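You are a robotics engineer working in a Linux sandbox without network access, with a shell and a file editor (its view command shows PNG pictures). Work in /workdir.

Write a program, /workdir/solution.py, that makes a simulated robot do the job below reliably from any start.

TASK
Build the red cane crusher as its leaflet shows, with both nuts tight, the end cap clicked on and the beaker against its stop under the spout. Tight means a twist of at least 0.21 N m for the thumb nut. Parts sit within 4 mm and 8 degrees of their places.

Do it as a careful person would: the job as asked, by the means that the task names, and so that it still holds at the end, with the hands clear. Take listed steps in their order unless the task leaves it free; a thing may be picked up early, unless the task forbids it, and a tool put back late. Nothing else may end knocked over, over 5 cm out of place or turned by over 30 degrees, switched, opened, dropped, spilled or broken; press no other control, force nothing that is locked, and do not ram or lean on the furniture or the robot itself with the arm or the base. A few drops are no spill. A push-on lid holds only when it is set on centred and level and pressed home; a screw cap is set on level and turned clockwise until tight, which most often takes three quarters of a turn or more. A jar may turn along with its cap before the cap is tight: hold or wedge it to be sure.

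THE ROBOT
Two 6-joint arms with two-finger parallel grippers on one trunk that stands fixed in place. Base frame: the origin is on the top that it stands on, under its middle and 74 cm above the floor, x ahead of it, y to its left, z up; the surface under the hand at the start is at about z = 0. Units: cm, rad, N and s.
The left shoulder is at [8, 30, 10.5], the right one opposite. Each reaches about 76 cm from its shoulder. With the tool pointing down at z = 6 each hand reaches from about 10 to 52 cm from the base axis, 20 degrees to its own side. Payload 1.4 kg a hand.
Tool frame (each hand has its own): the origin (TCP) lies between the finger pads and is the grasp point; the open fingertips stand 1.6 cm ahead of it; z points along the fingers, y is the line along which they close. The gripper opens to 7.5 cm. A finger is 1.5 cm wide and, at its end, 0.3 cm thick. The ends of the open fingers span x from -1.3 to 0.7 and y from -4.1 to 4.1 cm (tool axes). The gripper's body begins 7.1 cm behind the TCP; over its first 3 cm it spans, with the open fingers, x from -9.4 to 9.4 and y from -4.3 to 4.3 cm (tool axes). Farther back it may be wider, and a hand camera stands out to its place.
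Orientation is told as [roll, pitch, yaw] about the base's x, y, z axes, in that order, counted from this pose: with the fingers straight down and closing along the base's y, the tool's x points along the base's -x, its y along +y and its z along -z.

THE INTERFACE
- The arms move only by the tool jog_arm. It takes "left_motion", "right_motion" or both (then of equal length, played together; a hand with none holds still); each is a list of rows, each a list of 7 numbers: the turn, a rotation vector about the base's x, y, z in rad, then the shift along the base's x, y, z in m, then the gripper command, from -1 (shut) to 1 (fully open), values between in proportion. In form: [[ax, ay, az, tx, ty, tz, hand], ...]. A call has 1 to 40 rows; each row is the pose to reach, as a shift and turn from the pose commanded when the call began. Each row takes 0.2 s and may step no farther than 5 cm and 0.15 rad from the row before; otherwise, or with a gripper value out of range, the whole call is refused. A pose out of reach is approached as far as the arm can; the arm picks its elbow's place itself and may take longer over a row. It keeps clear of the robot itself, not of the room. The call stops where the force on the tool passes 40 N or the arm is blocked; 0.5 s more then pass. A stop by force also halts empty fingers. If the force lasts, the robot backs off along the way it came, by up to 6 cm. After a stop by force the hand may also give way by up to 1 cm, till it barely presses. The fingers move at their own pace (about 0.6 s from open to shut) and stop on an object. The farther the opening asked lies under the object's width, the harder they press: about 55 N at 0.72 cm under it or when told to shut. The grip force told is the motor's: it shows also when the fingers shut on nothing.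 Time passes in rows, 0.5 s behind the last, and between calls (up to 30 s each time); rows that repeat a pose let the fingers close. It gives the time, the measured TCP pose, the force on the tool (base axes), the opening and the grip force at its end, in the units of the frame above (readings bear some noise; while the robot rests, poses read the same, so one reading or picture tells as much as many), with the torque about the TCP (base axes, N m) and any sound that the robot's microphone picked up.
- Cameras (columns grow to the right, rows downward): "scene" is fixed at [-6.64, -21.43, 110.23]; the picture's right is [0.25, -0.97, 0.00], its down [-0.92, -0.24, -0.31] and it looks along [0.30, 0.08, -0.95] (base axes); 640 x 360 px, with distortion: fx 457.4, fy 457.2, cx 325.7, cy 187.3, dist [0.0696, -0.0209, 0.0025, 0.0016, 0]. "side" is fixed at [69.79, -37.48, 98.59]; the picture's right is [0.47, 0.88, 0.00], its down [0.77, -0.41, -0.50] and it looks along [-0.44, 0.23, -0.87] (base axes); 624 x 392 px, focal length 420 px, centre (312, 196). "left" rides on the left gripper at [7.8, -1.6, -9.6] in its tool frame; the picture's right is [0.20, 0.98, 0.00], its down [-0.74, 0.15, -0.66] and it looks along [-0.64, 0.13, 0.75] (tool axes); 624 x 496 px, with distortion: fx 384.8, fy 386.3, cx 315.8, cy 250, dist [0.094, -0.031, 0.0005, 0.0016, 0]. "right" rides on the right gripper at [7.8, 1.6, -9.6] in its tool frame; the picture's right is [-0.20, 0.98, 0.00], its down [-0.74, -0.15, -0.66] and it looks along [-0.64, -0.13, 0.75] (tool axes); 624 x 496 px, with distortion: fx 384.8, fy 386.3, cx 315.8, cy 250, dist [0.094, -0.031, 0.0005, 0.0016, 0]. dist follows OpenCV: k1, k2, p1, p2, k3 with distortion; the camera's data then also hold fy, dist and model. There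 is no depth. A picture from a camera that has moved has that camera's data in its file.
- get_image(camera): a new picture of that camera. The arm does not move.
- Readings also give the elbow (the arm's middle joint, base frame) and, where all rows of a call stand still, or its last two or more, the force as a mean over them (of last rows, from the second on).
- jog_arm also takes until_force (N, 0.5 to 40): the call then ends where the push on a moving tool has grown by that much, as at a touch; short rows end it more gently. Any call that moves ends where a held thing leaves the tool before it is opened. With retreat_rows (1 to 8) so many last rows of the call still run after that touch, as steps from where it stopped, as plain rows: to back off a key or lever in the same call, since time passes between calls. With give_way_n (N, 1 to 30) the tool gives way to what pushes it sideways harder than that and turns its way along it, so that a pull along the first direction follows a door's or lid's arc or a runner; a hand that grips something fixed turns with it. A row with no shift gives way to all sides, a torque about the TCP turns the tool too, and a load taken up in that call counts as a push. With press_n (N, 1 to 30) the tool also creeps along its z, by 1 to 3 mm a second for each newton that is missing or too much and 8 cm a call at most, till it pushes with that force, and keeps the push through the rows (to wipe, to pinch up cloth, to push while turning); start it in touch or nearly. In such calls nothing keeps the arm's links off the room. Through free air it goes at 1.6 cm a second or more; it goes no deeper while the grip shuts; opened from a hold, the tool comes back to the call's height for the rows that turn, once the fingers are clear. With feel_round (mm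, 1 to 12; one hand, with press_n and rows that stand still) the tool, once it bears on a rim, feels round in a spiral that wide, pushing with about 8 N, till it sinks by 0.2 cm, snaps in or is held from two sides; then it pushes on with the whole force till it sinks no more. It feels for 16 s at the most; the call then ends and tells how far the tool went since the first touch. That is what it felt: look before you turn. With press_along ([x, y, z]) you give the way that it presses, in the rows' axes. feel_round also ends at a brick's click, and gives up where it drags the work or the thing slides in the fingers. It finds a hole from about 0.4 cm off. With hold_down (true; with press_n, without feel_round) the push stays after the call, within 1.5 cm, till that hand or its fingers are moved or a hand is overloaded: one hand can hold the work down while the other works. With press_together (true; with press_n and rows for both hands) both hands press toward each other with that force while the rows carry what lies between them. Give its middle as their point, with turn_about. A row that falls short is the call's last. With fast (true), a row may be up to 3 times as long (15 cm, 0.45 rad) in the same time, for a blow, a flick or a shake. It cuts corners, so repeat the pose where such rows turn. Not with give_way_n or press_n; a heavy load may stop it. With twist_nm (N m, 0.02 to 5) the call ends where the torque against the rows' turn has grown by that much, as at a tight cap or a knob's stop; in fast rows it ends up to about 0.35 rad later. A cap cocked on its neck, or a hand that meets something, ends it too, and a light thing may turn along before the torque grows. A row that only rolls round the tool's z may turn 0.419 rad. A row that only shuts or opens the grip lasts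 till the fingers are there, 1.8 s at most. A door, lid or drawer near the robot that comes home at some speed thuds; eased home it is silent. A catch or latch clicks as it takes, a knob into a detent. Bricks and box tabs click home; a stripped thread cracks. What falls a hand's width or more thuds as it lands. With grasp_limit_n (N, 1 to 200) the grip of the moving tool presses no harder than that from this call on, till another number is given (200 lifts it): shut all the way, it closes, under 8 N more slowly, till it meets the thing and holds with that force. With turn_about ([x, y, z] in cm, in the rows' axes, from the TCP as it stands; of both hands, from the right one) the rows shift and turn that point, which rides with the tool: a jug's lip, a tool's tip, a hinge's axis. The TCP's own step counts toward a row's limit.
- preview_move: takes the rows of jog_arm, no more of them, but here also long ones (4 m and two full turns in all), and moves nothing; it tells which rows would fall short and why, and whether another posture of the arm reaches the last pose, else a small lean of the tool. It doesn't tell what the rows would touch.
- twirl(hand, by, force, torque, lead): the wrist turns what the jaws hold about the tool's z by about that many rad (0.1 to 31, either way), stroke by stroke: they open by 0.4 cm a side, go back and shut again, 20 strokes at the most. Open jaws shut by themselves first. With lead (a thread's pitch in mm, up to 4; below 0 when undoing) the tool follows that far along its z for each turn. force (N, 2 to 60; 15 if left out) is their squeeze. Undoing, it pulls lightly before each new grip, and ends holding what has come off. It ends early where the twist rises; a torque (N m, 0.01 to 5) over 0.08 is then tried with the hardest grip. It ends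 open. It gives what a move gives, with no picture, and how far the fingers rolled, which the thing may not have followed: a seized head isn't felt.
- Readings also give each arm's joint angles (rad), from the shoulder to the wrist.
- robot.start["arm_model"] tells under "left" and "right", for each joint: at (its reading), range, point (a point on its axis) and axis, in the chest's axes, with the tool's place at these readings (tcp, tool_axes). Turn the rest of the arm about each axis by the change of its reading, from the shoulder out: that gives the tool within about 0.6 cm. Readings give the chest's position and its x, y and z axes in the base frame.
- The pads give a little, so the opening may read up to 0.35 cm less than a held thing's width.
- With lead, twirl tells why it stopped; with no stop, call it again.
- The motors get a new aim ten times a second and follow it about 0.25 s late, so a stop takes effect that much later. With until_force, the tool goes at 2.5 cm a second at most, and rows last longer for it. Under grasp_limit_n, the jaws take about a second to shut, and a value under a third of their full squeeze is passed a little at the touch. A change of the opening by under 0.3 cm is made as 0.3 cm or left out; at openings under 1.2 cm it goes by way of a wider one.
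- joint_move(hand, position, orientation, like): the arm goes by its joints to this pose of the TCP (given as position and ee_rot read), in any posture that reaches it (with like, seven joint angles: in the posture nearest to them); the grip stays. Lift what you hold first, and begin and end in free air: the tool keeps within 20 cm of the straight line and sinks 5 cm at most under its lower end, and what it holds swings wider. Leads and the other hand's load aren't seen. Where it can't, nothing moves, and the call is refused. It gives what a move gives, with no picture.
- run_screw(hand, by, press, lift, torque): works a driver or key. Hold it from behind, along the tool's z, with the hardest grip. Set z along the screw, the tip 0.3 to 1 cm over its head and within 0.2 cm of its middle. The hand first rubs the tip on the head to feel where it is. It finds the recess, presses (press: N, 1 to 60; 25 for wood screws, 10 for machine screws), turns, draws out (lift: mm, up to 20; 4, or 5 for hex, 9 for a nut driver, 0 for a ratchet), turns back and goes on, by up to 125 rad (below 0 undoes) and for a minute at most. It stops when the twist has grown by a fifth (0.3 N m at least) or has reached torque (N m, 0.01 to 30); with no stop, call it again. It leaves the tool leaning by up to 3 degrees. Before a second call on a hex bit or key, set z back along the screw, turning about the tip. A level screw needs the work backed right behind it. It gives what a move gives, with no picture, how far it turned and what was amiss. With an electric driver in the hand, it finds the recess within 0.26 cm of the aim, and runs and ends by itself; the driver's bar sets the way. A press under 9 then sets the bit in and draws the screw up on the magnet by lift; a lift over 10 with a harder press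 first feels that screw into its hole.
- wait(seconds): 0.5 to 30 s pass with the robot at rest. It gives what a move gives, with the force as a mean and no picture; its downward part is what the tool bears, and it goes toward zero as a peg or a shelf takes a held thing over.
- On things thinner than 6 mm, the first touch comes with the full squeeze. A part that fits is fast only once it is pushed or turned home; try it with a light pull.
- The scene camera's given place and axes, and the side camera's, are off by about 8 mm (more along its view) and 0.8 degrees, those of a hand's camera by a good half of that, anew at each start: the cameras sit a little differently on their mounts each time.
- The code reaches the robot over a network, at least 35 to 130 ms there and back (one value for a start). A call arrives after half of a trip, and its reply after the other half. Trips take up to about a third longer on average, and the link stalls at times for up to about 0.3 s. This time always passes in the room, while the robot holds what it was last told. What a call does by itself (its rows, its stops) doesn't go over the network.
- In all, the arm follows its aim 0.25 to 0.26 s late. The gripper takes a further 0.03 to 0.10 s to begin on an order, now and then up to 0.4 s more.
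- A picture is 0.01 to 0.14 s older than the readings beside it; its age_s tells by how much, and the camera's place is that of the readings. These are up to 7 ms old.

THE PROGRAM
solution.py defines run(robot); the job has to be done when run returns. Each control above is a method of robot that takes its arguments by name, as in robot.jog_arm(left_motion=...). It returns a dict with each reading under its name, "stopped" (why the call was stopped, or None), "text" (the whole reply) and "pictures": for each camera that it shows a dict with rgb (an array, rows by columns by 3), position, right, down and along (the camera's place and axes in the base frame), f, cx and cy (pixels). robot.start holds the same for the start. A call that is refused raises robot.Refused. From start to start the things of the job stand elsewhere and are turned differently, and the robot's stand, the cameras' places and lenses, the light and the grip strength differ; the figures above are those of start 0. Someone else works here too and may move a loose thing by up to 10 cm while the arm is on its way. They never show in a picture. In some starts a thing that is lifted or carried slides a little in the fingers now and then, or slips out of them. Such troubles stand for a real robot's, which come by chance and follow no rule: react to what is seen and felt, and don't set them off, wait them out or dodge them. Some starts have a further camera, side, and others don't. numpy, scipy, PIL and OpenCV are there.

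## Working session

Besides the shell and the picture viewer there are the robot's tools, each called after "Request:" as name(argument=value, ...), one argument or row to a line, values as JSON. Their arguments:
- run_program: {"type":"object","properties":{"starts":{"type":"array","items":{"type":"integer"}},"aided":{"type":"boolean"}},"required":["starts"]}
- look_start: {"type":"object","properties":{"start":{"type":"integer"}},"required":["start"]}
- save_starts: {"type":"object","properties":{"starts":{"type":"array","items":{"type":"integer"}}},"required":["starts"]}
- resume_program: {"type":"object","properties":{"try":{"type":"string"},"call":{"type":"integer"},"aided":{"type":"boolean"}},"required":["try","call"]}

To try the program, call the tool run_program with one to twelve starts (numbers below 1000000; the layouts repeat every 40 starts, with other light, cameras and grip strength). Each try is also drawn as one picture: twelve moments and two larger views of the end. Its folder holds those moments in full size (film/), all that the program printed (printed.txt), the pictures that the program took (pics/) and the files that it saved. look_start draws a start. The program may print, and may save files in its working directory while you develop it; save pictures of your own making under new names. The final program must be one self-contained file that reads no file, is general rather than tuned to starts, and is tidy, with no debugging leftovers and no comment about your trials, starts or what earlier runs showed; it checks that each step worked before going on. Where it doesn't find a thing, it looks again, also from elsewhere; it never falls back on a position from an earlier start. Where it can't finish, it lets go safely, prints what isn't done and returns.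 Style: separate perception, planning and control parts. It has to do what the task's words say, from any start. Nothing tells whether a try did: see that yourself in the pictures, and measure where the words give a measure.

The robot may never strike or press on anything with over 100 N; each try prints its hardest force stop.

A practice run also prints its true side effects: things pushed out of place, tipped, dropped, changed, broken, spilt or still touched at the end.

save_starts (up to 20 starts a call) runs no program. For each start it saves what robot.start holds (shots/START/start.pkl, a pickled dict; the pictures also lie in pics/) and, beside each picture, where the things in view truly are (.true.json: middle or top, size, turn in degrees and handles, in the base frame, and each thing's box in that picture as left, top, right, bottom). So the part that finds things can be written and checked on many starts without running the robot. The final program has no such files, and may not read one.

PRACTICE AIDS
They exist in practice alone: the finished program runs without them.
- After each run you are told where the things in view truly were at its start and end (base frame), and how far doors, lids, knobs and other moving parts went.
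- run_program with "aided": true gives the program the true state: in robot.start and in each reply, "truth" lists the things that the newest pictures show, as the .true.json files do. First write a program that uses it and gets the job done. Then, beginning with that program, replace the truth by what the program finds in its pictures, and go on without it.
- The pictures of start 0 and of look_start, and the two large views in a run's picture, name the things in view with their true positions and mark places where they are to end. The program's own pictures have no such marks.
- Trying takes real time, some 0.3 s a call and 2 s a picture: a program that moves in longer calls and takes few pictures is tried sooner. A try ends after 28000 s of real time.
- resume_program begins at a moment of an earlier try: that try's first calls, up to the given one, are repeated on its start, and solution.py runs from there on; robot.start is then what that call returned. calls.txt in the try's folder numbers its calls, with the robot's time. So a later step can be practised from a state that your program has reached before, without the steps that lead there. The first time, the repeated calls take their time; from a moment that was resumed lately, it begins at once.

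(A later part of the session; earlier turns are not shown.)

```bash
cd /workdir && cat > tmp/d1.py <<'EOF'
import sys;A=sys.argv[1:];sys.argv=['x']
exec(open('/workdir/dev/why.py').read())
_bp=best_pose
def best_pose(arm,solids,in_tool,opening,poses,shifts):
    try: return _bp(arm,solids,in_tool,opening,poses,shifts)
    except Trouble:
        sp=Space(arm,hand_balls(arm.hand,min(opening+.6,7.5)),solids);T=poses@inverse(in_tool)
        q=np.array([arm.joints_for(shifted(T,s)) for s in shifts]);room=arm.room(q).min(0);g=np.array([sp.clearance(x,1.5,SLOPE) for x in q]).min(0)
        print('  CBPT',arm.hand,'room',room[room>-.05],'gaps',g[room>-.05],flush=True);raise
_path=Space.path
def path(s,a,b,rng):
    try: return _path(s,a,b,rng)
    except Trouble:
        print('  NOWAY',s.arm.hand,a,b,s.clearance(np.array([a,b])),'tools',s.arm.tool(a)[:3,3],s.arm.tool(b)[:3,3],[f.name for f in traceback.extract_stack()[-7:-2]],flush=True);pickle.dump((s,a,b),open(f'/workdir/tmp/noway{CUR}.pkl','wb'));raise
Space.path=path
for a in A:
    CUR,k=map(int,a.split(':'));W=fake(CUR);print(a)
    for seat in SEATS[:k+1]:
        try: W.persist(seat,2)
        except Trouble: force(W,seat)
EOF
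(python3 tmp/d1.py 2:7 7:10 37:7 0:0 18:2 > tmp/o1.txt 2>&1 &  python3 tmp/d1.py 12:6 14:6 23:7 11:10 > tmp/o2.txt 2>&1; wait); cat tmp/o1.txt tmp/o2.txt | cut -c1-260; grep -E "LEG 8|PASS|meeting|TROU" tmp/fake16.log
```

```text
2:7
  CBPT right room [0.02 0.05] gaps [ 0.77 -0.77]
  CBPT right room [0.02 0.05] gaps [ 0.77 -0.77]
7:10
  CBPT left room [ 0.03 -0.03 -0.01] gaps [ 0.07 -9.   -9.  ]
  CBPT left room [ 0.03 -0.03 -0.01] gaps [ 0.07 -9.   -9.  ]
37:7
  CBPT right room [ 0.01  0.03 -0.04] gaps [ 0.67  0.79 -9.  ]
  CBPT right room [ 0.01  0.03 -0.04] gaps [ 0.67  0.79 -9.  ]
0:0
  NOWAY right [-1.1  -0.3   1.25  1.4   1.57  0.  ] [ 1.9  -0.89  2.3   1.31  2.41  1.41] [4.   3.59] tools [ 15.61 -52.2   35.23] [  9.27 -14.87  17.21] ['persist', 'fill', 'insert', 'arrive', 'watch']
18:2
  NOWAY right [-1.1  -0.3   1.25  1.4   1.57  0.  ] [ 1.69 -0.72  2.16  1.47  2.22  0.76] [4.   2.47] tools [ 16.49 -52.01  35.03] [ 11.85 -19.02  17.15] ['persist', 'fill', 'insert', 'arrive', 'watch']
12:6
  NOWAY left [-0.83 -0.63  2.5   1.19  0.94  1.73] [ 1.36  0.65  1.22  1.22  2.4  -1.65] [-0.2  4. ] tools [25.02 31.41 13.24] [30.   -9.81 15.3 ] ['<module>', 'persist', 'fill', 'pick', 'take']
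  NOWAY left [-0.83 -0.63  2.5   1.19  0.94  1.73] [ 1.36  0.65  1.22  1.22  2.4  -1.65] [-0.2  4. ] tools [25.02 31.41 13.24] [30.   -9.81 15.3 ] ['<module>', 'persist', 'fill', 'pick', 'take']
14:6
  NOWAY left [ 0.96 -0.4   2.62 -0.51  1.73  0.02] [-1.1  -0.3   1.25  1.4   1.57  0.  ] [0.28 4.  ] tools [30.45  0.71 17.07] [17.66 52.22 34.61] ['insert', 'arrive', 'go', 'make_room', 'park']
  NOWAY left [ 0.96 -0.4   2.62 -0.51  1.73  0.02] [-1.1  -0.3   1.25  1.4   1.57  0.  ] [0.28 4.  ] tools [30.45  0.71 17.07] [17.66 52.22 34.61] ['insert', 'arrive', 'go', 'make_room', 'park']
23:7
  NOWAY left [-1.1  -0.3   1.25  1.4   1.57  0.  ] [ 1.64 -0.71  1.72  1.46  1.99  0.8 ] [4.   2.85] tools [16.79 51.83 34.6 ] [ 8.44 14.89 27.84] ['persist', 'fill', 'insert', 'arrive', 'watch']
11:10
  NOWAY right [-1.1  -0.3   1.25  1.4   1.57  0.  ] [ 1.85 -0.66  2.09  1.38  2.55  1.34] [4.   3.84] tools [ 16.22 -51.72  35.04] [ 11.97 -12.33  21.62] ['persist', 'fill', 'insert', 'arrive', 'watch']
LEG 8 top plate right [ 42.68 -49.92   2.6 ] -0.0 (0, 0, 0.4) False 18.54
PASS left (-3, 0, 0.4) -180.0
TROUBLE the hands find no place to meet
PASS left (-3, 0, 0.4) -180.0
TROUBLE the hands find no place to meet
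LEG 8 top plate left [12.    6.21  0.45] 22.5 (0, 0, 0.4) False 15.8
PASS right (6.6, 0, 0.4) -180.0
meeting 109 3.36 [20.23  7.06 33.05] [-0.06  0.94  0.33]
PASS left (0, 0, 0.4) 60.0
meeting 129 2.03 [36.4   9.7  36.14] [ 0.34  0.93 -0.16]
```

```bash
cd /workdir && cat > tmp/d2.py <<'EOF'
import sys;A=sys.argv[1:];sys.argv=['x']
exec(open('/workdir/dev/why.py').read())
for s in A:
    sp,a,b=pickle.load(open(f'/workdir/tmp/noway{s}.pkl','rb'));pts,r=sp.arm.balls(a,sp.riding)
    D=sp._distances(pts,slice(None))-r;D[sp.is_trunk,-7:]=9
    T=sp.arm.tool(a);print(s,'tool z',T[:3,2],'x',T[:3,0],'room',sp.arm.room(a))
    for i in np.argsort(D.min(1))[:3]: j=D[i].argmin();print('  ',sp.at[i,:3,3],sp.half[i],D[i,j].round(2),sp.riding[j] if j<len(sp.riding) else 'arm')
    print('  self',Space(sp.arm,sp.riding,[]).clearance(a),'other',Space(sp.arm,sp.riding,[],sp.other_arm).clearance(a))
    for k in range(3): w=sp.way_out(a,2.3,np.random.default_rng(k));print('  ',sp.clearance(np.array(w)))
    for d in (Z,-T[:3,2],T[:3,0],-T[:3,0]): print('  ',d,sp.clearance(sp.arm.joints_for(shifted(T,np.outer([.5,1,2,3,5,7],d)))))
EOF
python3 tmp/d2.py 12 14; grep -E "LEG [3-6]" tmp/fake1[24].log
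```

```text
12 tool z [ 0.5  -0.35 -0.79] x [ 0.65 -0.46  0.61] room 0.28432956184353486
   [24.83 31.55 12.76] [2.14 2.14 2.95] -0.2 [-0.87 -2.14  0.71  0.2 ]
   [27.97 28.29 12.76] [2.14 2.14 2.95] 0.73 [0.68 2.06 1.51 0.12]
   [26.73 36.56 13.31] [0.4 0.4 5.3] 0.75 [-0.19 -3.48 -4.4   0.99]
  self [2.34] other [2.34]
   [-0.2]
   [-0.2]
   [-0.2   0.87  1.24  1.41  2.08]
   [0. 0. 1.] [-0.2  -0.2  -0.2  -0.2   1.04  1.35]
   [-0.5   0.35  0.79] [-0.2 -0.2 -0.2 -0.2 -9.  -9. ]
   [ 0.65 -0.46  0.61] [-0.2  -0.2  -0.6  -1.01 -9.   -9.  ]
   [-0.65  0.46 -0.61] [-0.2  -0.2  -0.2  -0.09  0.3  -0.44]
14 tool z [ 0.69 -0.71 -0.13] x [-0.09  0.09 -0.99] room 0.36576782172382005
   [27.26  3.87 19.21] [0.59 0.59 3.5 ] 0.28 [-0.19 -1.93 -4.4   0.99]
   [30.48  0.68 17.66] [0.59 0.59 1.95] 0.35 [-1.05 -1.22 -0.09  0.28]
   [30.48  0.68 12.76] [2.14 2.14 2.95] 0.36 [0.68 1.06 1.51 0.12]
  self [4.] other [4.]
   [0.28]
   [0.28]
   [0.28 0.39 3.1 ]
   [0. 0. 1.] [0.28 0.28 0.28 0.28 0.29 1.48]
   [-0.69  0.71  0.13] [0.28 0.31 0.29 0.28 0.28 0.64]
   [-0.09  0.09 -0.99] [-0.13 -0.63 -1.2  -1.26 -1.24 -1.25]
   [ 0.09 -0.09  0.99] [0.27 0.3  0.32 0.31 0.32 1.56]
tmp/fake12.log:LEG 3 long roll left [43.06 41.68  2.22] -60.0 (0, 0, 6.4) False 3.08
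tmp/fake12.log:LEG 4 short roll left [29.06 47.52  6.83] 22.5 (0, 0, 9.3) False 1.33
tmp/fake12.log:LEG 5 short roll left [24.47 61.74  6.83] -37.5 (0, 0, 5.0) False 1.2
tmp/fake12.log:LEG 6 sleeve left [ 28.04 -11.17   5.33] -52.5 (0, 0, 6.6) False 2.64
tmp/fake12.log:LEG 6 sleeve left [ 28.04 -11.17   5.33] 30.0 (0, 0, 6.6) False 2.71
tmp/fake14.log:LEG 3 long roll left [26.18 35.19  8.39] -22.5 (0, 0, 5.0) False 0.77
tmp/fake14.log:LEG 4 short roll left [17.31 30.92  6.84] 22.5 (0, 0, 9.3) False 1.45
tmp/fake14.log:LEG 5 short roll left [47.03 31.73  2.15] 82.5 (0, 0, 9.3) False 6.12
tmp/fake14.log:LEG 6 sleeve right [ 33.13 -32.51   5.33] 30.0 (0, 0, 4.2) False 1.75
```

```bash
cd /workdir && cat > tmp/p.py <<'EOF'
import sys;sys.path.insert(0,'/workdir/dev')
from sub import *
between('h_path','            shifts = unit(np.r_[plain, plain','            usable =','''            shifts = unit(np.r_[plain, plain, plain, plain[rng.integers(3, size=51)] + rng.normal(0, 0.7, (51, 3))])
            shifts *= np.r_[np.repeat((2.0, 4.5, 7.5), 3), rng.uniform(1, 7, 51)][:, None]
            turns = rng.normal(0, 0.07, (60, 3)) * (np.arange(60) >= 30)[:, None]
            ends = self.arm.joints_for(nudged(tool, np.c_[turns, shifts]))
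            ends = ends[self.arm.room(ends) > 0.02]
            along = way[-1] + (ends - way[-1]) * np.array([0.07, 0.2, 0.35, 0.5, 0.65, 0.8, 1])[:, None, None]
            gaps = self.clearance(along.reshape(-1, 6), wanted + 0.3).reshape(7, -1)
            merit = gaps.mean(0) + gaps[-1] - 2 * travel_between(ends, way[-1])
''')
sub('h_path','''(gaps.min(0) > gap - 0.03) & (gaps[-1] > gap + 0.1))
            if not len(usable):
                break
            best = usable[merit[usable].argmax()]
            way, gap = way + [ends[best]], gaps[-1, best]
''','''(gaps.min(0) > min(gap - 0.03, 0.8 * gap)) & (gaps[-1] > gap + 0.1))
            if len(usable):
                best = usable[(merit + 3 * np.minimum(gaps.min(0) - gap, 0))[usable].argmax()]
                way, gap = way + [ends[best]], gaps[-1, best]
''')
sub('h_path','''        while gap < wanted and len(way) < 5:
''','''        for _ in range(5):
            if gap >= wanted:
                break
''')
sub('h_plan','gaps = np.where(room > 0.04, 1.5, -9.0)','gaps = np.where(room > 0.018, 1.5, -9.0)')
sub('h_plan','''    balls = hand_balls("left", 0.0)
    balls = balls[np.argsort(-balls[:, 3])]
    balls = balls[np.unique(np.round(balls[:, [0, 2]] / 2.2), axis=0, return_index=True)[1]]
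''','''    balls = hand_balls("left", 0.0)
    balls = np.r_[balls[np.unique(np.round(balls[:, [0, 2]] / 2.2), axis=0, return_index=True)[1]], balls[:3]]
''')
sub('h_plan','''        if self.kind is GEAR:
            direct = {key: ndimage.maximum_filter1d(each, 3, mode="wrap") for key, each in direct.items()}
        direct = self._merged(direct)
''','''        direct = self._merged({key: self._with_leeway(each) for key, each in direct.items()})
''')
sub('h_plan','''    def first_leg(self, seat):''','''    def _with_leeway(self, efforts):
        """Efforts that allow for a part which comes to lie a little differently in the fingers."""
        if self.kind.fold != 1:
            turned = ndimage.maximum_filter1d(efforts, 3, 1, mode="wrap")
            efforts = turned if self.kind is GEAR else (efforts + np.minimum(turned, efforts + 6)) / 2
        leant = ndimage.maximum_filter1d(efforts, 3, 0, mode="wrap")
        return (2 * efforts + np.minimum(leant, efforts + 3)) / 3

    def first_leg(self, seat):''')
sub('h_plan','''def side_view(space, lens, worker, points, eye, screens, present, rng):
    """A posture from which an arm's camera sees points well, across the line of sight from another eye; or None."""''','''def side_views(space, lens, worker, points, eye, screens, present, rng):
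    """The postures from which an arm's camera best sees points, across the line of sight from another eye."""''')
sub('h_plan','''    return q[np.argmax(merits)] if max(merits) > 0.002 else None''','''    return [q[k] for k in np.argsort(merits)[:-4:-1] if merits[k] > 0.002]''')
between('k_work','        q = side_view(','    def measure(','''        for q in side_views(space, self.drive.lenses[other], self.drive.balls(hand), points, eye, self.scene.screens(),
                            self.drive.joints(other), worker.rng):
            with contextlib.suppress(Trouble):
                if travel_between(q, self.drive.joints(other)) > 0.02:
                    worker.go(other, q, FULL_OPENING, tidy=False)
                self.watched = True
                return
        worker.make_room(hand, postures)

''')
sub('k_work',"np.arange(48) * np.pi / 24\n        poses = self.scene.base","np.arange(96) * np.pi / 48\n        poses = self.scene.base")
EOF
python3 tmp/p.py; python3 dev/why.py 20:13:t 12:19:s | cut -c1-200
```

```text
20 thumb nut [ 15.84 -35.39   1.17] axis [-0.65  0.15  0.75] base [27.45 -2.61] 88 [0.  0.  2.5]
    left (0, 0, 1.0) 1152 179 unreachable
    right (0, 0, 1.0) 1152 179 74 0 best -1.74 lean -75 board1.0 -1.74 [-7.9 -3.  -5.9] []
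12 seat [23.12 28.53] -93
    left (0, 0, 3.4) 1152 384 214 0 best -1.43 lean -52 base0 -0.13 [-7.9 -4.  -5.9] []
    right (0, 0, 3.4) 1152 384 26 0 best -0.62 lean 60 trunk/clutter -0.62 [-0.2  3.9 -4.4] []
```

```bash
cd /workdir && cat > tmp/d3.py <<'EOF'
import sys;sys.argv=['x']
exec(open('/workdir/dev/why.py').read())
W=upto(20,13);p=W.scene.loose(NUT)[0];H=Handling(W.arms,W.scene,p);g=NUT.grips[0];sp=H.spaces['right',g];holds,poss=holds_for(NUT,g);T=H.start@holds
print(W.arms['right'].foot()[:3,3],W.arms['left'].foot()[:3,3])
for i in range(48):
  for k in (0,12):
    t=T[i,k]
    if t[2,2]<-.3:
        q=sp.arm.joints_for(t);print(int(LEANS[i]/DEG),k,poss[i,k],t[:3,2],t[:3,0],q,'%.2f'%sp.arm.room(q),sp.clearance(q,1.5,SLOPE),Space(sp.arm,sp.riding,[]).clearance(q))
EOF
python3 tmp/d3.py | cut -c1-150 | head -40
```

```text
[  6.03 -29.76  10.4 ] [ 5.83 29.74 10.68]
-112 0 True [-0.92  0.21 -0.33] [-0.32  0.07  0.94] [-0.34  0.93  1.91  1.55  1.68 -0.03] -0.02 [-9.] [-9.]
-105 0 True [-0.87  0.2  -0.45] [-0.44  0.1   0.89] [-0.34  0.81  1.97  1.48  1.68 -0.05] 0.05 [-6.78] [-5.68]
-97 0 True [-0.81  0.18 -0.56] [-0.55  0.13  0.83] [-0.35  0.67  2.04  1.41  1.67 -0.06] 0.12 [-4.85] [-2.58]
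-90 0 True [-0.73  0.17 -0.67] [-0.65  0.15  0.75] [-0.35  0.55  2.1   1.34  1.66 -0.08] 0.18 [-2.69] [-1.22]
-82 0 True [-0.64  0.14 -0.76] [-0.74  0.17  0.65] [-0.36  0.41  2.17  1.28  1.66 -0.1 ] 0.25 [-1.82] [0.12]
-75 0 True [-0.53  0.12 -0.84] [-0.82  0.19  0.55] [-0.36  0.28  2.24  1.21  1.65 -0.11] 0.31 [-1.97] [-0.4]
-67 0 True [-0.42  0.1  -0.9 ] [-0.88  0.2   0.43] [-0.37  0.14  2.31  1.16  1.64 -0.13] 0.37 [-2.76] [-1.19]
-59 0 True [-0.3   0.07 -0.95] [-0.93  0.21  0.31] [-0.39 -0.01  2.38  1.1   1.62 -0.15] 0.43 [-4.] [-2.44]
-52 0 True [-0.18  0.04 -0.98] [-0.96  0.22  0.19] [-0.4  -0.16  2.45  1.05  1.61 -0.17] 0.47 [-5.05] [-3.49]
-45 0 True [-0.05  0.01 -1.  ] [-0.97  0.22  0.06] [-0.43 -0.32  2.52  1.01  1.59 -0.2 ] 0.47 [-5.69] [-4.12]
-37 0 True [ 0.07 -0.02 -1.  ] [-0.97  0.22 -0.08] [-0.46 -0.49  2.59  0.98  1.56 -0.23] 0.40 [-5.63] [-4.06]
-29 0 True [ 0.2  -0.05 -0.98] [-0.95  0.22 -0.2 ] [-0.51 -0.66  2.65  0.97  1.52 -0.27] 0.34 [-5.47] [-3.91]
-29 12 True [ 0.93 -0.21 -0.31] [ 0.3  -0.07  0.95] [-2.96  0.72  2.82  0.81  1.19  0.14] -0.77 [-9.] [-9.]
-22 0 True [ 0.32 -0.07 -0.94] [-0.92  0.21 -0.33] [-0.57 -0.84  2.71  0.97  1.46 -0.33] 0.28 [-5.59] [-4.08]
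-22 12 True [ 0.88 -0.2  -0.43] [ 0.42 -0.1   0.9 ] [-2.95  0.48  2.89  0.85  1.19  0.2 ] -0.75 [-9.] [-9.]
-14 0 True [ 0.44 -0.1  -0.89] [-0.87  0.2  -0.45] [-0.68 -1.02  2.77  0.99  1.38 -0.41] 0.22 [-5.69] [-4.2]
-14 12 True [ 0.82 -0.19 -0.55] [ 0.53 -0.12  0.84] [-2.91  0.2   2.94  0.93  1.19  0.27] -0.71 [-9.] [-9.]
-7 0 True [ 0.55 -0.13 -0.83] [-0.81  0.18 -0.56] [-0.85 -1.2   2.81  1.04  1.24 -0.54] 0.10 [-9.] [-9.]
-7 12 True [ 0.74 -0.17 -0.65] [ 0.64 -0.14  0.76] [-2.85 -0.11  2.97  1.06  1.19  0.36] -0.65 [-9.] [-9.]
0 0 True [ 0.65 -0.15 -0.75] [-0.73  0.17 -0.67] [-1.17 -1.31  2.85  1.14  1.01 -0.8 ] -0.02 [-9.] [-9.]
0 12 True [ 0.65 -0.15 -0.75] [ 0.73 -0.17  0.67] [-2.73 -0.43  2.97  1.21  1.17  0.51] -0.54 [-9.] [-9.]
7 0 True [ 0.74 -0.17 -0.65] [-0.64  0.14 -0.76] [-1.71 -1.18  2.86  1.36  0.73 -1.44] 0.11 [-9.] [-9.]
7 12 True [ 0.55 -0.13 -0.83] [ 0.81 -0.18  0.56] [-2.54 -0.74  2.95  1.35  1.15  0.74] -0.35 [-9.] [-9.]
14 0 True [ 0.82 -0.19 -0.55] [-0.53  0.12 -0.84] [-2.26 -0.75  2.91  1.56  0.73 -2.29] -0.21 [-9.] [-9.]
14 12 True [ 0.44 -0.1  -0.89] [ 0.87 -0.2   0.45] [-2.19 -1.    2.9   1.42  1.15  1.14] 0.00 [-9.] [-9.]
22 0 True [ 0.88 -0.2  -0.43] [-0.42  0.1  -0.9 ] [-2.59 -0.36  2.94  1.52  0.89 -2.73] -0.64 [-9.] [-9.]
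22 12 True [ 0.32 -0.07 -0.94] [ 0.92 -0.21  0.33] [-1.65 -1.15  2.85  1.39  1.25  1.73] 0.14 [-9.] [-9.]
29 0 True [ 0.93 -0.21 -0.31] [-0.3   0.07 -0.95] [-2.77 -0.02  2.94  1.4   1.   -2.92] -0.84 [-9.] [-9.]
29 12 True [ 0.2  -0.05 -0.98] [ 0.95 -0.22  0.2 ] [-1.14 -1.12  2.8   1.34  1.42  2.24] -0.25 [-9.] [-9.]
37 12 True [ 0.07 -0.02 -1.  ] [ 0.97 -0.22  0.08] [-0.83 -0.97  2.75  1.31  1.54  2.54] -0.54 [-9.] [-9.]
45 12 True [-0.05  0.01 -1.  ] [ 0.97 -0.22 -0.06] [-0.66 -0.8   2.7   1.3   1.6   2.71] -0.71 [-9.] [-9.]
52 12 True [-0.18  0.04 -0.98] [ 0.96 -0.22 -0.19] [-0.56 -0.62  2.63  1.32  1.64  2.81] -0.82 [-9.] [-9.]
59 12 True [-0.3   0.07 -0.95] [ 0.93 -0.21 -0.31] [-0.5  -0.45  2.57  1.34  1.66  2.88] -0.89 [-9.] [-9.]
67 12 True [-0.42  0.1  -0.9 ] [ 0.88 -0.2  -0.43] [-0.46 -0.28  2.5   1.38  1.67  2.94] -0.94 [-9.] [-9.]
75 12 True [-0.53  0.12 -0.84] [ 0.82 -0.19 -0.55] [-0.42 -0.12  2.43  1.42  1.68  2.98] -0.98 [-9.] [-9.]
82 12 True [-0.64  0.14 -0.76] [ 0.74 -0.17 -0.65] [-0.4   0.03  2.36  1.47  1.69  3.01] -1.02 [-9.] [-9.]
90 12 True [-0.73  0.17 -0.67] [ 0.65 -0.15 -0.75] [-0.38  0.17  2.29  1.53  1.69  3.04] -1.04 [-9.] [-9.]
97 12 True [-0.81  0.18 -0.56] [ 0.55 -0.13 -0.83] [-0.37  0.31  2.22  1.59  1.69  3.06] -1.07 [-9.] [-9.]
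105 12 True [-0.87  0.2  -0.45] [ 0.44 -0.1  -0.89] [-0.36  0.46  2.14  1.65  1.69  3.08] -1.09 [-9.] [-9.]
```

```bash
cd /workdir
python3 - <<'EOF'
s=open('/workdir/dev/devrun.py').read()
s=s.replace("W=Worker(robot);S=W.scene","W=Builder(robot);S=W.scene").replace("for k in('seated','width') if","for k in('done',) if")
s+='''
def dump_scene(W,f):
    S=W.scene
    pickle.dump(dict(values={h:W.arms[h].values for h in HANDS},base=S.base.frame.at,wood=S.wood,boards=[(1 if len(sh.fine)>1 else -1,fr.at) for sh,fr in S.boards],stands=[fr.at for _,fr in S.stands],clutter=[(c.at,c.half,c.round) for c in S.clutter],parts=[(p.kind.name,p.frame.at) for p in S.parts]),open(f,'wb'))
def full(robot,ck=None,last=20):
    robot=Spy(robot);t0=time.time();W=resume(robot,ck) if ck else Builder(robot);end='done'
    try:
        if not ck: W.survey();dump_scene(W,'scene.pkl');devlog('missing',[k.name for k in W.scene.missing()])
        for seat in SEATS[W.done:last]:
            save_state(W,robot,'s%02d'%W.done);devlog('real %.0f'%(time.time()-t0));W.persist(seat);W.done+=1
    except Trouble as e: end=str(e)
    except Exception as e: devlog(traceback.format_exc());end=repr(e)
    save_state(W,robot,'end')
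    try: W.leave()
    except Exception as e: devlog(traceback.format_exc())
    LOG.flush();T=sum('TROUBLE' in l for l in open('log.txt'))
    print(W.done,end,'| %d troubles, %d pics, real %.0f cpu %.0f sim %.0f'%(T,len(robot.meta),time.time()-t0,time.process_time(),W.drive.readings['time_s']))
'''
open('/workdir/dev/devrun.py','w').write(s)
EOF
echo "def run(robot): full(robot)" > tmp/e5.py; ./mk.sh tmp/e5.py; ./fk.sh 12 14 16 2 | cut -c1-200; df -h /workdir | tail -1; cat lg.sh keep.sh
```

```text
2 legs 21 sim 747 cpu 43
12 legs 20 sim 745 cpu 46 FAIL 19:no hand can take the beaker there
14 legs 23 sim 805 cpu 73
16 legs 22 sim 818 cpu 73
/dev/vda        252G  3.0G   79G   4% /
#!/bin/bash
# lg.sh RUN FROM TO : log between the LEG lines of two seats, compact
awk -v a="LEG $2 " -v b="LEG $3 " 'index($0,a)==1{p=1} index($0,b)==1{p=0} p' /workdir/runs/$1/log.txt | grep -v -E "${4:-^XXX}" | sed -e 's/  */ /g;s/\[ /[/g;s/ \]/]/g' | cut -c1-${5:-170}
#!/bin/bash
for d in /workdir/runs/$1_start*; do [ -d $d/pics ] && mkdir -p $d/keep && cp -l $d/pics/*.png $d/keep/; done; true
```

Request:
run_program(
  starts=[2,4,16,22],
  aided=true,
)

```text
start 2: the program ran to its end; ended at 1583 s after 677 calls; force stops 0; side effects: none; picture: runs/026_start2/film.png
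truly, at the start (base frame, cm): crusher base middle [33.6, 21.2, 9.3], turned -92.0 degrees; juice beaker middle [32.6, 40.3, 3.6], turned -12.0 degrees; brass bush middle [24.8, 44.3, 2.1], turned 135.0 degrees; brass bush middle [48.8, 65.7, 1.2], turned -120.0 degrees; brass bush middle [29.8, 47.2, 2.1], turned -146.0 degrees; brass bush middle [27.8, 68.6, 0.9], turned -40.0 degrees; brass bush middle [28.0, 60.5, 2.1], turned 88.0 degrees; brass bush middle [17.1, 47.1, 2.1], turned -14.0 degrees; long roll middle [7.4, 44.9, 2.2], turned -87.0 degrees; short roll middle [40.4, 57.9, 6.9], turned 170.0 degrees; short roll middle [39.5, 40.9, 6.9], turned -10.0 degrees; spacer sleeve middle [33.0, -16.3, 5.4], turned -95.0 degrees; spacer sleeve middle [32.4, -22.0, 5.4], turned -95.0 degrees; top plate middle [41.0, -11.8, 2.6], turned -95.0 degrees; gear middle [17.2, -0.7, 2.0], turned 173.0 degrees; gear middle [26.3, -7.3, 2.2], turned -101.0 degrees
truly, at the end (base frame, cm): crusher base middle [33.6, 21.2, 9.3], turned -92.0 degrees; juice beaker middle [32.6, 40.3, 3.6], turned -12.0 degrees; brass bush middle [38.6, 20.9, 9.1], turned 88.0 degrees; brass bush middle [41.8, 64.2, 2.1], turned -160.0 degrees; brass bush middle [35.0, 18.1, 9.1], turned 146.0 degrees; brass bush middle [35.0, 18.0, 17.0], turned 166.0 degrees; brass bush middle [38.6, 20.9, 17.0], turned 50.0 degrees; brass bush middle [35.3, 24.2, 9.1], turned -87.0 degrees; long roll middle [38.6, 20.9, 15.6], turned 72.0 degrees; short roll middle [35.3, 24.2, 14.1], turned 85.0 degrees; short roll middle [35.0, 18.1, 14.1], turned -67.0 degrees; spacer sleeve middle [37.2, 29.3, 12.2], turned -25.0 degrees; spacer sleeve middle [36.5, 12.8, 12.2], turned -102.0 degrees; top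 plate middle [36.9, 21.0, 16.7], turned -92.0 degrees; gear middle [17.2, -0.7, 2.0], turned 173.0 degrees; gear middle [26.3, -7.3, 2.2], turned -101.0 degrees
11 the bush is not where it was | 18 troubles, 257 pics, real 1786 cpu 239 sim 1583

start 4: the program ran to its end; ended at 3600 s after 1593 calls; force stops 0; side effects: crush cap on the floor; picture: runs/026_start4/film.png
truly, at the start (base frame, cm): crusher base middle [34.9, -4.9, 9.3], turned -92.0 degrees; juice beaker middle [26.0, 20.8, 3.6], turned 108.0 degrees; brass bush middle [34.3, 18.4, 2.1], turned -146.0 degrees; brass bush middle [23.6, 35.4, 2.1], turned 155.0 degrees; brass bush middle [34.2, 34.1, 2.1], turned 68.0 degrees; brass bush middle [20.6, 28.9, 2.1], turned -154.0 degrees; brass bush middle [33.7, 25.4, 2.1], turned -55.0 degrees; brass bush middle [17.6, 35.0, 2.1], turned 108.0 degrees; long roll middle [43.8, 31.4, 8.4], turned 7.0 degrees; short roll middle [41.8, 8.9, 2.1], turned 68.0 degrees; short roll middle [18.5, 12.8, 6.9], turned 26.0 degrees; spacer sleeve middle [32.0, -46.7, 5.4], turned -100.0 degrees; spacer sleeve middle [31.0, -52.4, 5.4], turned -100.0 degrees; top plate middle [40.3, -42.9, 2.6], turned -100.0 degrees; gear middle [30.3, -25.8, 1.9], turned 75.0 degrees; gear middle [26.7, -39.4, 2.2], turned -100.0 degrees
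truly, at the end (base frame, cm): crusher base middle [34.9, -4.9, 9.3], turned -92.0 degrees; juice beaker middle [26.0, 20.8, 3.6], turned 108.0 degrees; brass bush middle [39.8, -5.1, 9.1], turned -114.0 degrees; brass bush middle [36.7, -1.8, 16.9], turned -141.0 degrees; brass bush middle [39.9, -5.1, 16.9], turned 65.0 degrees; brass bush middle [36.7, -1.8, 9.1], turned -88.0 degrees; brass bush middle [36.4, -8.1, 9.1], turned -164.0 degrees; brass bush middle [36.4, -8.1, 16.9], turned 1.0 degrees; long roll middle [39.9, -5.1, 15.6], turned -64.0 degrees; short roll middle [36.7, -1.9, 14.1], turned 139.0 degrees; short roll middle [36.4, -8.1, 14.1], turned -10.0 degrees; spacer sleeve middle [37.8, -13.2, 12.1], turned -67.0 degrees; spacer sleeve middle [38.5, 3.2, 12.1], turned -137.0 degrees; top plate middle [38.2, -5.0, 16.7], turned -93.0 degrees; gear middle [39.9, -5.1, 18.8], turned 37.0 degrees; gear middle [36.3, -8.1, 18.8], turned -94.0 degrees
18 no hand can take the end cap up | 16 troubles, 534 pics, real 4724 cpu 378 sim 3600

start 16: the program ran to its end; ended at 1010 s after 411 calls; force stops 0; side effects: crush roll1 is still touched; picture: runs/026_start16/film.png
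truly, at the start (base frame, cm): crusher base middle [29.4, -17.8, 9.3], turned -81.0 degrees; juice beaker middle [29.2, 3.5, 3.6], turned 28.0 degrees; brass bush middle [30.1, 25.0, 2.1], turned -174.0 degrees; brass bush middle [35.4, 27.3, 1.2], turned 1.0 degrees; brass bush middle [46.4, 28.8, 0.9], turned 8.0 degrees; brass bush middle [43.1, 10.7, 2.1], turned 72.0 degrees; brass bush middle [24.3, 16.3, 2.1], turned 29.0 degrees; brass bush middle [20.4, 22.3, 2.1], turned 137.0 degrees; long roll middle [17.0, 6.7, 8.4], turned 116.0 degrees; short roll middle [29.5, 8.5, 3.3], turned -83.0 degrees; short roll middle [32.2, -3.3, 3.1], turned 125.0 degrees; spacer sleeve middle [34.8, -55.3, 5.4], turned -87.0 degrees; spacer sleeve middle [35.1, -61.1, 5.4], turned -87.0 degrees; top plate middle [42.1, -49.8, 2.6], turned -87.0 degrees; gear middle [27.6, -41.0, 2.2], turned -87.0 degrees; gear middle [28.0, -49.5, 2.2], turned -87.0 degrees
truly, at the end (base frame, cm): crusher base middle [29.4, -17.8, 9.3], turned -81.0 degrees; juice beaker middle [29.4, 3.7, 3.6], turned 28.0 degrees; brass bush middle [30.5, -14.5, 9.1], turned 172.0 degrees; brass bush middle [35.4, 27.3, 1.2], turned 1.0 degrees; brass bush middle [46.4, 28.8, 0.9], turned 8.0 degrees; brass bush middle [34.3, -17.0, 9.1], turned 58.0 degrees; brass bush middle [24.4, 16.4, 2.1], turned 29.0 degrees; brass bush middle [31.5, -20.6, 9.1], turned 89.0 degrees; long roll middle [34.3, -17.0, 15.6], turned 67.0 degrees; short roll middle [16.2, 52.3, 31.8], turned 136.0 degrees; short roll middle [32.2, -3.7, 2.5], turned 101.0 degrees; spacer sleeve middle [34.8, -55.3, 5.4], turned -87.0 degrees; spacer sleeve middle [35.1, -61.1, 5.4], turned -87.0 degrees; top plate middle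 [42.1, -49.8, 2.6], turned -87.0 degrees; gear middle [27.6, -41.0, 2.2], turned -87.0 degrees; gear middle [28.0, -49.5, 2.2], turned -87.0 degrees
4 no place to set the short roll down | 10 troubles, 180 pics, real 1187 cpu 246 sim 1010

start 22: the program ran to its end; ended at 1048 s after 489 calls; force stops 0; side effects: crush plate is still touched; picture: runs/026_start22/film.png
truly, at the start (base frame, cm): crusher base middle [25.9, 28.5, 9.3], turned 82.0 degrees; juice beaker middle [23.4, 50.6, 3.6], turned -3.0 degrees; brass bush middle [17.6, 48.3, 2.1], turned 168.0 degrees; brass bush middle [21.1, 59.0, 2.1], turned 21.0 degrees; brass bush middle [8.3, 64.2, 0.9], turned -157.0 degrees; brass bush middle [29.1, 53.9, 2.1], turned 179.0 degrees; brass bush middle [22.0, 66.1, 2.1], turned 27.0 degrees; brass bush middle [21.6, 73.0, 2.1], turned -50.0 degrees; long roll middle [34.7, 58.9, 8.6], turned -95.0 degrees; short roll middle [31.5, 66.5, 6.9], turned -38.0 degrees; short roll middle [15.6, 57.6, 6.9], turned 98.0 degrees; spacer sleeve middle [28.5, -7.7, 5.4], turned -90.0 degrees; spacer sleeve middle [28.5, -13.5, 5.4], turned -90.0 degrees; top plate middle [36.0, -2.5, 2.6], turned -90.0 degrees; gear middle [22.0, 7.0, 2.2], turned -90.0 degrees; gear middle [22.0, -1.5, 2.2], turned -90.0 degrees
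truly, at the end (base frame, cm): crusher base middle [25.9, 28.5, 9.3], turned 82.0 degrees; juice beaker middle [23.4, 50.6, 3.6], turned -3.0 degrees; brass bush middle [21.0, 29.2, 9.1], turned -177.0 degrees; brass bush middle [23.8, 25.7, 9.1], turned -57.0 degrees; brass bush middle [8.3, 64.2, 0.9], turned -157.0 degrees; brass bush middle [24.7, 31.8, 9.1], turned 80.0 degrees; brass bush middle [22.0, 66.1, 2.1], turned 27.0 degrees; brass bush middle [21.6, 73.0, 2.1], turned -50.0 degrees; long roll middle [21.0, 29.2, 15.6], turned -129.0 degrees; short roll middle [23.8, 25.8, 14.1], turned -137.0 degrees; short roll middle [24.7, 31.8, 14.1], turned 60.0 degrees; spacer sleeve middle [23.9, 37.1, 12.2], turned 0.0 degrees; spacer sleeve middle [21.5, 20.9, 12.2], turned -88.0 degrees; top plate middle [14.4, 47.8, 30.9], turned 64.0 degrees; gear middle [22.0, 7.0, 2.2], turned -90.0 degrees; gear middle [22.0, -1.5, 2.2], turned -90.0 degrees
8 no place to set the top plate down | 10 troubles, 194 pics, real 1321 cpu 196 sim 1048
```

```bash
cd /workdir && ./keep.sh 026; cat > tr.sh <<'EOF'
#!/bin/bash
# tr.sh RUN : legs and troubles, compact
for d in /workdir/runs/$1*; do echo "-- $(basename $d)"; grep -E "^(LEG|TROUBLE|PASS|missing|Traceback)" $d/log.txt | awk '/^LEG/{k=$2; next} /^TROUBLE/{$1=""; print k ":" $0; next} /^missing \[\]/{next} /^PASS/{next} {print}' | uniq -c | sed -e 's/  */ /g;s/the //g' | tr '\n' ';' | cut -c1-${2:-1500}; echo; done
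EOF
chmod +x tr.sh; ./tr.sh 026
```

```text
-- 026_start16
 1 missing ['beaker']; 1 4: short roll has shifted in fingers; 1 4: left hand cannot bring part there as it holds it; 8 4: no place to set short roll down;

-- 026_start2
 6 3: left arm stopped on its way (left hand out of reach, approached as far as arm can); 1 4: short roll has shifted in fingers; 1 10: bush is not where it was; 1 11: fingers did not get bush; 1 11: bush is not where it was; 1 11: fingers did not get bush; 7 11: bush is not where it was;

-- 026_start22
 2 8: top plate is not where it was; 8 8: no place to set top plate down;

-- 026_start4
 1 10: left arm stopped on its way (stopped in row 20 (left hand): held thing left tool; commanded pose is now measured one); 1 11: fingers did not get bush; 1 15: fingers did not get gear; 2 17: crank has shifted in fingers; 1 17: crank is not where it was; 1 18: right arm stopped on its way (stopped in row 9 (right hand): held thing left tool; commanded pose is now measured one); 4 18: no end cap is to be found; 5 18: no hand can take end cap up;
```

```bash
cd /workdir && ./lg.sh 026_start2 3 5 "^(measure|  v|slide|side view|plan|peck|off)" 150 | head -70
```

```text
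LEG 3 long roll left [7.14 45.2 2.14] 67.5 (0, 0, 5.0) False 2.9
sighted long roll [0.3 -0.26 0.03] 198 0.84
 ! 201 jog_arm [('left hand out of reach, approached as far as the arm can', "row 1 (row 1: the arm would meet the robot's body; short by 0.8 cm and 0
TROUBLE the left arm stopped on its way (left hand out of reach, approached as far as the arm can)
LEG 3 long roll left [7.44 44.94 2.17] 67.5 (0, 0, 5.0) False 3.76
 ! 210 jog_arm [('left hand out of reach, approached as far as the arm can', "row 9 (row 9: the arm would meet the robot's body; short by 0.8 cm and 0
TROUBLE the left arm stopped on its way (left hand out of reach, approached as far as the arm can)
LEG 3 long roll left [7.44 44.94 2.17] 60.0 (0, 0, 6.4) False 3.92
sighted long roll [-0.1 -0.05 -0.01] 194 0.81
sighted long roll [0.05 0.05 0.16] 191 0.78
 ! 223 jog_arm [('left hand out of reach, approached as far as the arm can', "row 1 (row 1: the arm would meet the robot's body; short by 0.7 cm and 0
TROUBLE the left arm stopped on its way (left hand out of reach, approached as far as the arm can)
LEG 3 long roll left [7.39 44.94 2.32] 75.0 (0, 0, 5.0) False 3.76
sighted long roll [-0.09 0.09 -0.14] 217 0.77
 ! 236 jog_arm [('left hand out of reach, approached as far as the arm can', "row 2 (row 2: the arm would meet the robot's body; short by 0.7 cm and 0
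TROUBLE the left arm stopped on its way (left hand out of reach, approached as far as the arm can)
LEG 3 long roll left [7.31 45.03 2.18] 75.0 (0, 0, 6.4) False 4.78
sighted long roll [0.05 -0.14 0.06] 181 0.85
sighted long roll [0.07 0.01 0.05] 194 0.82
 ! 245 jog_arm [('left hand out of reach, approached as far as the arm can', "row 1 (row 1: the arm would meet the robot's body; short by 0.4 cm and 0
TROUBLE the left arm stopped on its way (left hand out of reach, approached as far as the arm can)
LEG 3 long roll left [7.43 44.9 2.29] 75.0 (0, 0, 5.0) False 4.54
 ! 253 jog_arm [('left hand out of reach, approached as far as the arm can', "row 4 (row 4: the arm would meet the robot's body; short by 0.3 cm and 0
TROUBLE the left arm stopped on its way (left hand out of reach, approached as far as the arm can)
LEG 3 long roll left [7.43 44.9 2.29] 60.0 (0, 0, 9.3) False 5.79
sighted long roll [-0.05 0.11 0.21] 172 0.74
sighted long roll [0.07 0. -0.01] 182 0.74
at grasp [0.01 -0.06 -0.23]
closed long roll -0.05 54.7
hold 0.79 [0.03 -0.03 -0.06 -0.04 -0.03 0.07]
hold 0.71 [-0.05 -5.84 0.09 -0.5 0.04 0.74]
VERIFY long roll 0.73 293.06 [0.2 0.13 0.05] [-0.8 0.01] 112.22
== checkpoint 281 s04 t=682 cpu=123
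real 747
LEG 4 short roll left [39.52 40.88 6.83] 22.5 (0, 0, 9.3) False 2.38
sighted short roll [-0.09 -0.05 -0.11] 190 0.65
sighted short roll [-0.07 0.05 0.02] 203 0.61
at grasp [-0.65 -0.16 -0.27]
closed short roll -0.05 53.2
hold 0.21 [0.35 -0.15 -0.17 0.01 -0.03 0.02]
TROUBLE the short roll has shifted in the fingers
hold 0.33 [0.06 -0.31 -0.03 -0.01 -0. 0.03]
hold 0.33 [0.03 -0.18 -0.01 0.02 0. -0.05]
VERIFY short roll 0.69 275.69 [-0.11 -0.07 0.2] [0.06 -0.07] 40.24
== checkpoint 309 s05 t=742 cpu=128
real 816
```

```bash
cd /workdir && ./lg.sh 026_start16 4 5 "^(measure|  v|slide|side view|plan|peck|off|TROUBLE no pl)" 150 | head -20; ./lg.sh 026_start22 8 9 "^(measure|  v|slide|side view|plan|peck|off|TROUBLE no pl)" 150 | head -30;  ./lg.sh 026_start2 8 9 "^(measure|  v|side view|plan)" 150 | head -40
```

```text
LEG 4 short roll left [29.82 8.6 3.34] 60.0 (0, 0, 9.3) False 5.52
sighted short roll [0.19 0.19 -0.11] 140 0.49
sighted short roll [0.11 0.2 -0.15] 152 0.63
at grasp [0.02 0.13 -0.58]
closed short roll -0.06 59.0
hold 0.28 [0.26 1.89 -0.45 -0.01 0.04 0.01]
TROUBLE the short roll has shifted in the fingers
hold 0.52 [-0.23 -21.78 0.27 -1.76 0.06 2.33]
TROUBLE the left hand cannot bring the part there as it holds it
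hold 0.62 [-0.39 0.16 0.32 0.04 0.04 -0.04]
hold 0.64 [-0.22 0.05 0.18 0.02 0.02 -0.03]
hold 0.65 [-0.03 0.12 0.03 0.02 0. -0.02]
hold 0.67 [-0.05 0.08 0.05 0.05 0.01 -0.06]
hold 0.69 [-0.01 0.11 0.01 0.03 -0. -0.03]
hold 0.69 [0.02 -0.1 -0.02 0.06 -0.01 -0.09]
hold 0.7 [0.08 0.25 -0.07 0.05 -0.01 -0.06]
hold 0.71 [0.02 0.03 -0.02 0.01 -0. -0.01]
== checkpoint 409 end t=1005 cpu=245
hold 0.7 [0.03 0.02 -0.03 0. -0. -0.01]
LEG 8 top plate right [36.36 -2.7 2.59] 15.0 (0, 0, 0.4) False 14.18
sighted top plate [-0.07 0.14 -0.21] 261 1.05
sighted top plate [0.05 -0.08 -0.04] 280 1.04
at grasp [-0.03 0.12 -0.02]
closed top plate -0.04 54.5
PASS left (6.6, 0, 0.4) -165.0
hold 0.96 [-0.18 -0.03 0.02 -0.02 0.03 0.05]
meeting 28 3.57 [24.85 -5. 33.67] [0.08 -0.94 0.33]
hold 0.93 [-0.12 -0.06 -0.02 -0.01 0. 0.01]
sighted top plate [-0.16 0.25 0.35] 175 0.57
sighted top plate [-0.27 0.01 0.08] 194 0.98
at grasp [0.01 0.09 0.2]
closed top plate -0.02 56.9
PASS right (0, 0, 0.4) 67.5
hold 0.94 [-0.08 0.06 0.17 -0.01 0.02 -0.06]
meeting 230 1.92 [34.81 22.26 33.05] [0.74 -0.64 -0.19]
hold 0.91 [0.26 0.08 -0.07 -0.01 0.01 0.01]
sighted top plate [0.39 0.27 0.6] 242 0.3
TROUBLE the top plate is not where it was
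PASS right (0, 0, 0.4) 67.5
hold 0.92 [-0.21 -0.24 -0. 0.02 -0.02 -0.01]
meeting 207 1.91 [32.28 -4.28 35.39] [0.44 -0.86 -0.26]
hold 0.93 [0.35 0.15 -0.03 0.02 0.01 -0.05]
sighted top plate [-0.02 -0.3 -0.09] 241 0.11
TROUBLE the top plate is not where it was
hold 0.91 [-0.29 -0.25 -0. -0.01 -0.01 0.06]
hold 0.9 [-0.13 -0.04 0.01 -0. -0. 0.01]
hold 0.91 [-0.03 -0.07 0.01 0. -0. 0.01]
hold 0.91 [-0.04 -0.04 -0. 0. -0. 0.01]
hold 0.91 [-0. -0.05 -0. 0. -0. 0.]
LEG 8 top plate left [40.59 -12.09 2.58] 30.0 (-3, 0, 0.4) False 11.47
sighted top plate [-0.31 0.02 -0.05] 237 0.98
sighted top plate [0.01 0.03 0.09] 267 1.0
at grasp [-0.02 0.06 0.02]
closed top plate -0.03 60.0
PASS right (3, 0, 0.4) 75.0
hold 0.76 [-0.62 0.07 -0.14 0.04 0.02 -0.05]
meeting 713 3.28 [28.31 11.38 23.87] [-0.67 0.03 0.74]
hold 0.6 [0.76 3.05 -0.06 0.4 -0.01 0.01]
sighted top plate [0.01 -0.3 -0.01] 77 0.98
sighted top plate [0.01 -0.14 0.04] 267 1.01
at grasp [-0.05 0.01 0.]
closed top plate -0.03 58.1
hold 1.03 [-0.13 -0.07 0.03 -0.04 0.02 -0.02]
hold 1.0 [-0.02 0.01 0.01 -0. 0. 0.]
off [-0.07 0.28 7.79] tilt [-0.46 0.6] yaw -0.26
peck 6.4 5.41 [-0.05 -0.02 -0.] [2.7, 2.2, -1.3] 5.97
slide 3.8 3.68 [0. -0.09 -0.] [1.6, 1.7, -1.3]
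hold 0.74 [0.01 -0.01 0.02 0. 0. -0.]
off [0.02 -0.07 3.68] tilt [-0.28 0.18] yaw -0.01
peck 3.3 2.48 [-0.02 -0.09 -0.] [0.1, -0.2, -0.6] 5.97
slide 2.8 2.54 [-0.01 -0.14 -0.] [-0.4, -1.0, -3.2]
hold 0.63 [0.01 -0.07 0.06 -0.01 -0. -0.]
off [0.06 -0.05 2.5] tilt [-0.62 0.27] yaw -0.21
peck 2.3 1.49 [0.05 -0.09 -0.] [0.8, 0.9, -0.7] 5.97
slide -0.25 0.04 [0.04 0.07 0.] [0.1, -0.4, 1.4]
VERIFY top plate 0.95 374.33 [0.05 0.05 0.03] [-0.01 0.08] -0.09
== checkpoint 433 s09 t=957 cpu=147
real 1110
```

```bash
cd /workdir && ./lg.sh 026_start4 10 12 "^(measure|  v|slide|side view|plan|peck|off|real|==)" 130 | head -50;  ./lg.sh 026_start4 15 19 "^(measure|  v|slide|side view|plan|peck|off|real|inspect|TROUBLE no)" 130 | head -90
```

```text
LEG 10 bush left [22.93 35.36 2.03] 37.5 (0, 0, 1.4) False 4.4
sighted bush [0.11 -0.2 0.08] 101 0.79
sighted bush [-0.04 0.06 0.11] 115 0.77
at grasp [-0.05 -0. -0.18]
closed bush -0.32 55.5
hold 0.74 [-0.12 -0.08 0.09 -0.03 -0.03 0.03]
 ! 386 jog_arm [('stopped', 'stopped in row 20 (left hand): the held thing left the tool; the commanded pose is now the measured o
TROUBLE the left arm stopped on its way (stopped in row 20 (left hand): the held thing left the tool; the commanded pose is now th
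inspect [40.43 6.66 1.2] 3 3 bush 192.63 1.05
ok bush [40.48 7.33 0.85] 193 1.05 180
LEG 10 bush left [16.88 34.98 2.03] -7.5 (0, 0, 1.4) True 6.72
sighted bush [-0.04 -0.01 0.16] 107 0.9
sighted bush [0.07 -0.06 0.07] 125 0.92
at grasp [0.12 -0. 0.01]
closed bush -0.17 46.1
hold 0.8 [-0.14 0.02 -0.02 -0.06 -0.06 -0.04]
put [-0.1 -0.06 0.02]
LEG 10 bush right [16. 4.79 0.9] 30.0 (0, 0, 1.4) False 2.47
sighted bush [-0.17 -0.11 0.01] 104 0.75
sighted bush [-0.02 -0.01 0.01] 118 0.71
at grasp [-0.13 0.11 0.04]
closed bush -0.13 50.3
hold 0.76 [-0.14 0.13 0.08 -0.08 -0.03 -0.02]
hold 0.73 [-0.2 0.59 0.12 -0.01 0. 0.02]
VERIFY bush 0.81 107.85 [-0.01 0.01 0.09] [0.59 -0.03] 27.15
LEG 11 bush left [40.48 7.33 0.85] -135.0 (0, 0, 0.45) True 11.51
sighted bush [0.07 0.14 -0.] 114 0.64
sighted bush [-0.14 -0.17 0.01] 122 0.57
at grasp [0.12 -0.19 -0.12]
closed bush -0.19 43.9
hold 0.57 [-0.03 -0.21 0.03 -0.01 -0.04 -0.02]
put [-0.03 0.22 0.]
 ! 460 jog_arm [('heard', 'thud')]
inspect [26. 42.77 1.2] 3 3 bush -84.78 0.06
ok bush [26.74 36.52 2.03] 218 0.88 180
LEG 11 bush left [26.74 36.52 2.03] 142.5 (0, 0, 0.45) True 9.57
sighted bush [-0.13 0.11 0.18] 134 0.94
sighted bush [0.01 -0.01 0.18] 139 0.98
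at grasp [0.02 0. -0.13]
closed bush -0.19 43.2
hold 0.91 [0.01 -0.71 0.01 -0.01 -0.07 -0.02]
put [0.28 -0.01 0.11]
 ! 495 jog_arm [('heard', 'thud')]
inspect [26. 42.77 1.2] 3 3 bush 44.45 0.54
inspect [23.87 40.97 0.9] 9 3 bush 138.91 0.88
ok bush [23.86 41.08 1.11] 139 0.88 72
LEG 11 bush left [23.86 41.08 1.11] 67.5 (0, 0, 1.4) False 6.61
sighted bush [-0.14 0.01 0.09] 107 0.64
sighted bush [0.03 -0.07 0.11] 123 0.54
at grasp [-0.08 -0.1 -0.01]
LEG 15 gear right [25.71 -39.86 2.2] 30.0 (0, 0, 1.6) False 1.86
sighted gear [-0.05 -0.07 -0.02] 223 0.73
sighted gear [0. 0.04 0.02] 248 0.75
at grasp [0.03 0.12 0.08]
closed gear 0.86 56.0
TROUBLE the fingers did not get the gear
ok gear [25.59 -39.89 2.2] 295 0.82 0
LEG 15 gear right [25.59 -39.89 2.2] 30.0 (0, 0, 1.6) False 1.88
sighted gear [0.07 0.03 -0.02] 226 0.81
sighted gear [0.01 0.07 0.02] 246 0.7
at grasp [0.01 -0.07 0.06]
closed gear -0.11 52.3
hold 0.72 [-0.29 0.2 -0.8 0.02 -0. -0.02]
hold 0.68 [0.4 -0.18 0.15 0.01 -0.01 -0.02]
hold 0.64 [-0.03 0.09 0.15 -0.04 -0.01 0.05]
VERIFY gear 0.67 403.12 [0.08 -0.05 0.08] [0.25 0.17] 118.82
== checkpoint 947 s16 t=2007 cpu=222
LEG 16 gear right [21.9 -51.19 2.2] 37.5 (0, 0, 1.6) False 2.91
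sighted gear [-0.01 -0.05 -0.04] 210 0.73
sighted gear [-0.12 -0.03 0.05] 234 0.75
at grasp [-0. 0.01 0.02]
closed gear -0.11 50.9
hold 0.77 [-0.46 -0.27 -0.39 0.03 -0.01 -0.05]
hold 0.75 [0.26 0.29 0.26 0.01 -0. -0.01]
hold 0.73 [-0.32 -0.19 -0.26 -0.02 0. 0.03]
VERIFY gear 0.74 385.28 [-0.02 0.01 0.08] [-0.17 0.36] 158.51
== checkpoint 973 s17 t=2055 cpu=226
LEG 17 crank right [33.32 -35.88 4.5] 37.5 (0, 0, 1.3) False 4.1
sighted crank [-0.03 -0.04 0.01] 276 0.64
sighted crank [-0.01 0.19 0.06] 238 0.66
at grasp [-0.05 0.02 -0.03]
closed crank -0.23 55.4
hold 0.31 [0.47 0.21 0.68 0. -0. -0.07]
hold 0.29 [-0.4 -0.69 -1.09 -0.05 -0.01 0.09]
 in fitting: the crank has shifted in the fingers
TROUBLE the crank has shifted in the fingers
hold 0.28 [0.35 -0.43 -0.44 -0.01 -0.01 -0.01]
TROUBLE the crank has shifted in the fingers
hold 0.28 [0.15 -0.14 0.01 -0. -0. -0.01]
put [0.05 -0.01 0.05]
LEG 17 crank right [16. 4.7 3.35] 30.0 (0, 0, 1.3) False 5.16
sighted crank [0.1 -0.02 -0.02] 254 0.32
TROUBLE the crank is not where it was
ok crank [16.03 4.19 3.3] 410 0.99 0
LEG 17 crank right [16.03 4.19 3.3] 45.0 (8.8, 0, 4.2) False 7.64
sighted crank [-0.2 -0.16 0.11] 275 0.72
sighted crank [0.04 -0.04 0.07] 295 0.71
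at grasp [0.04 0.05 0.08]
closed crank 0.09 56.2
hold 0.77 [0.08 -0. -0.29 0.03 0.03 0.04]
hold 0.44 [0.68 -0.39 0.1 0.08 -0.04 -0.05]
VERIFY crank 0.72 405.04 [0.04 0.09 0.17] [2.76 -0.6] 0.59
== checkpoint 1043 s18 t=2224 cpu=245
LEG 18 end cap right [15.89 -44.51 1.83] 37.5 (0, 0, 0.75) False 3.25
sighted end cap [-0. 0.13 0.01] 63 0.9
sighted end cap [0.11 0. 0.05] 69 0.84
at grasp [-0.01 -0.07 -0.09]
closed end cap -0.14 49.1
hold 0.71 [-0.07 1.08 0.05 0.04 -0. -0.01]
 ! 1054 jog_arm [('stopped', 'stopped in row 9 (right hand): the held thing left the tool; the commanded pose is now the measured 
TROUBLE the right arm stopped on its way (stopped in row 9 (right hand): the held thing left the tool; the commanded pose is now t
ok end cap [7.11 -20.76 0.94] 85 0.7 74
== checkpoint 1592 end t=3593 cpu=378
```

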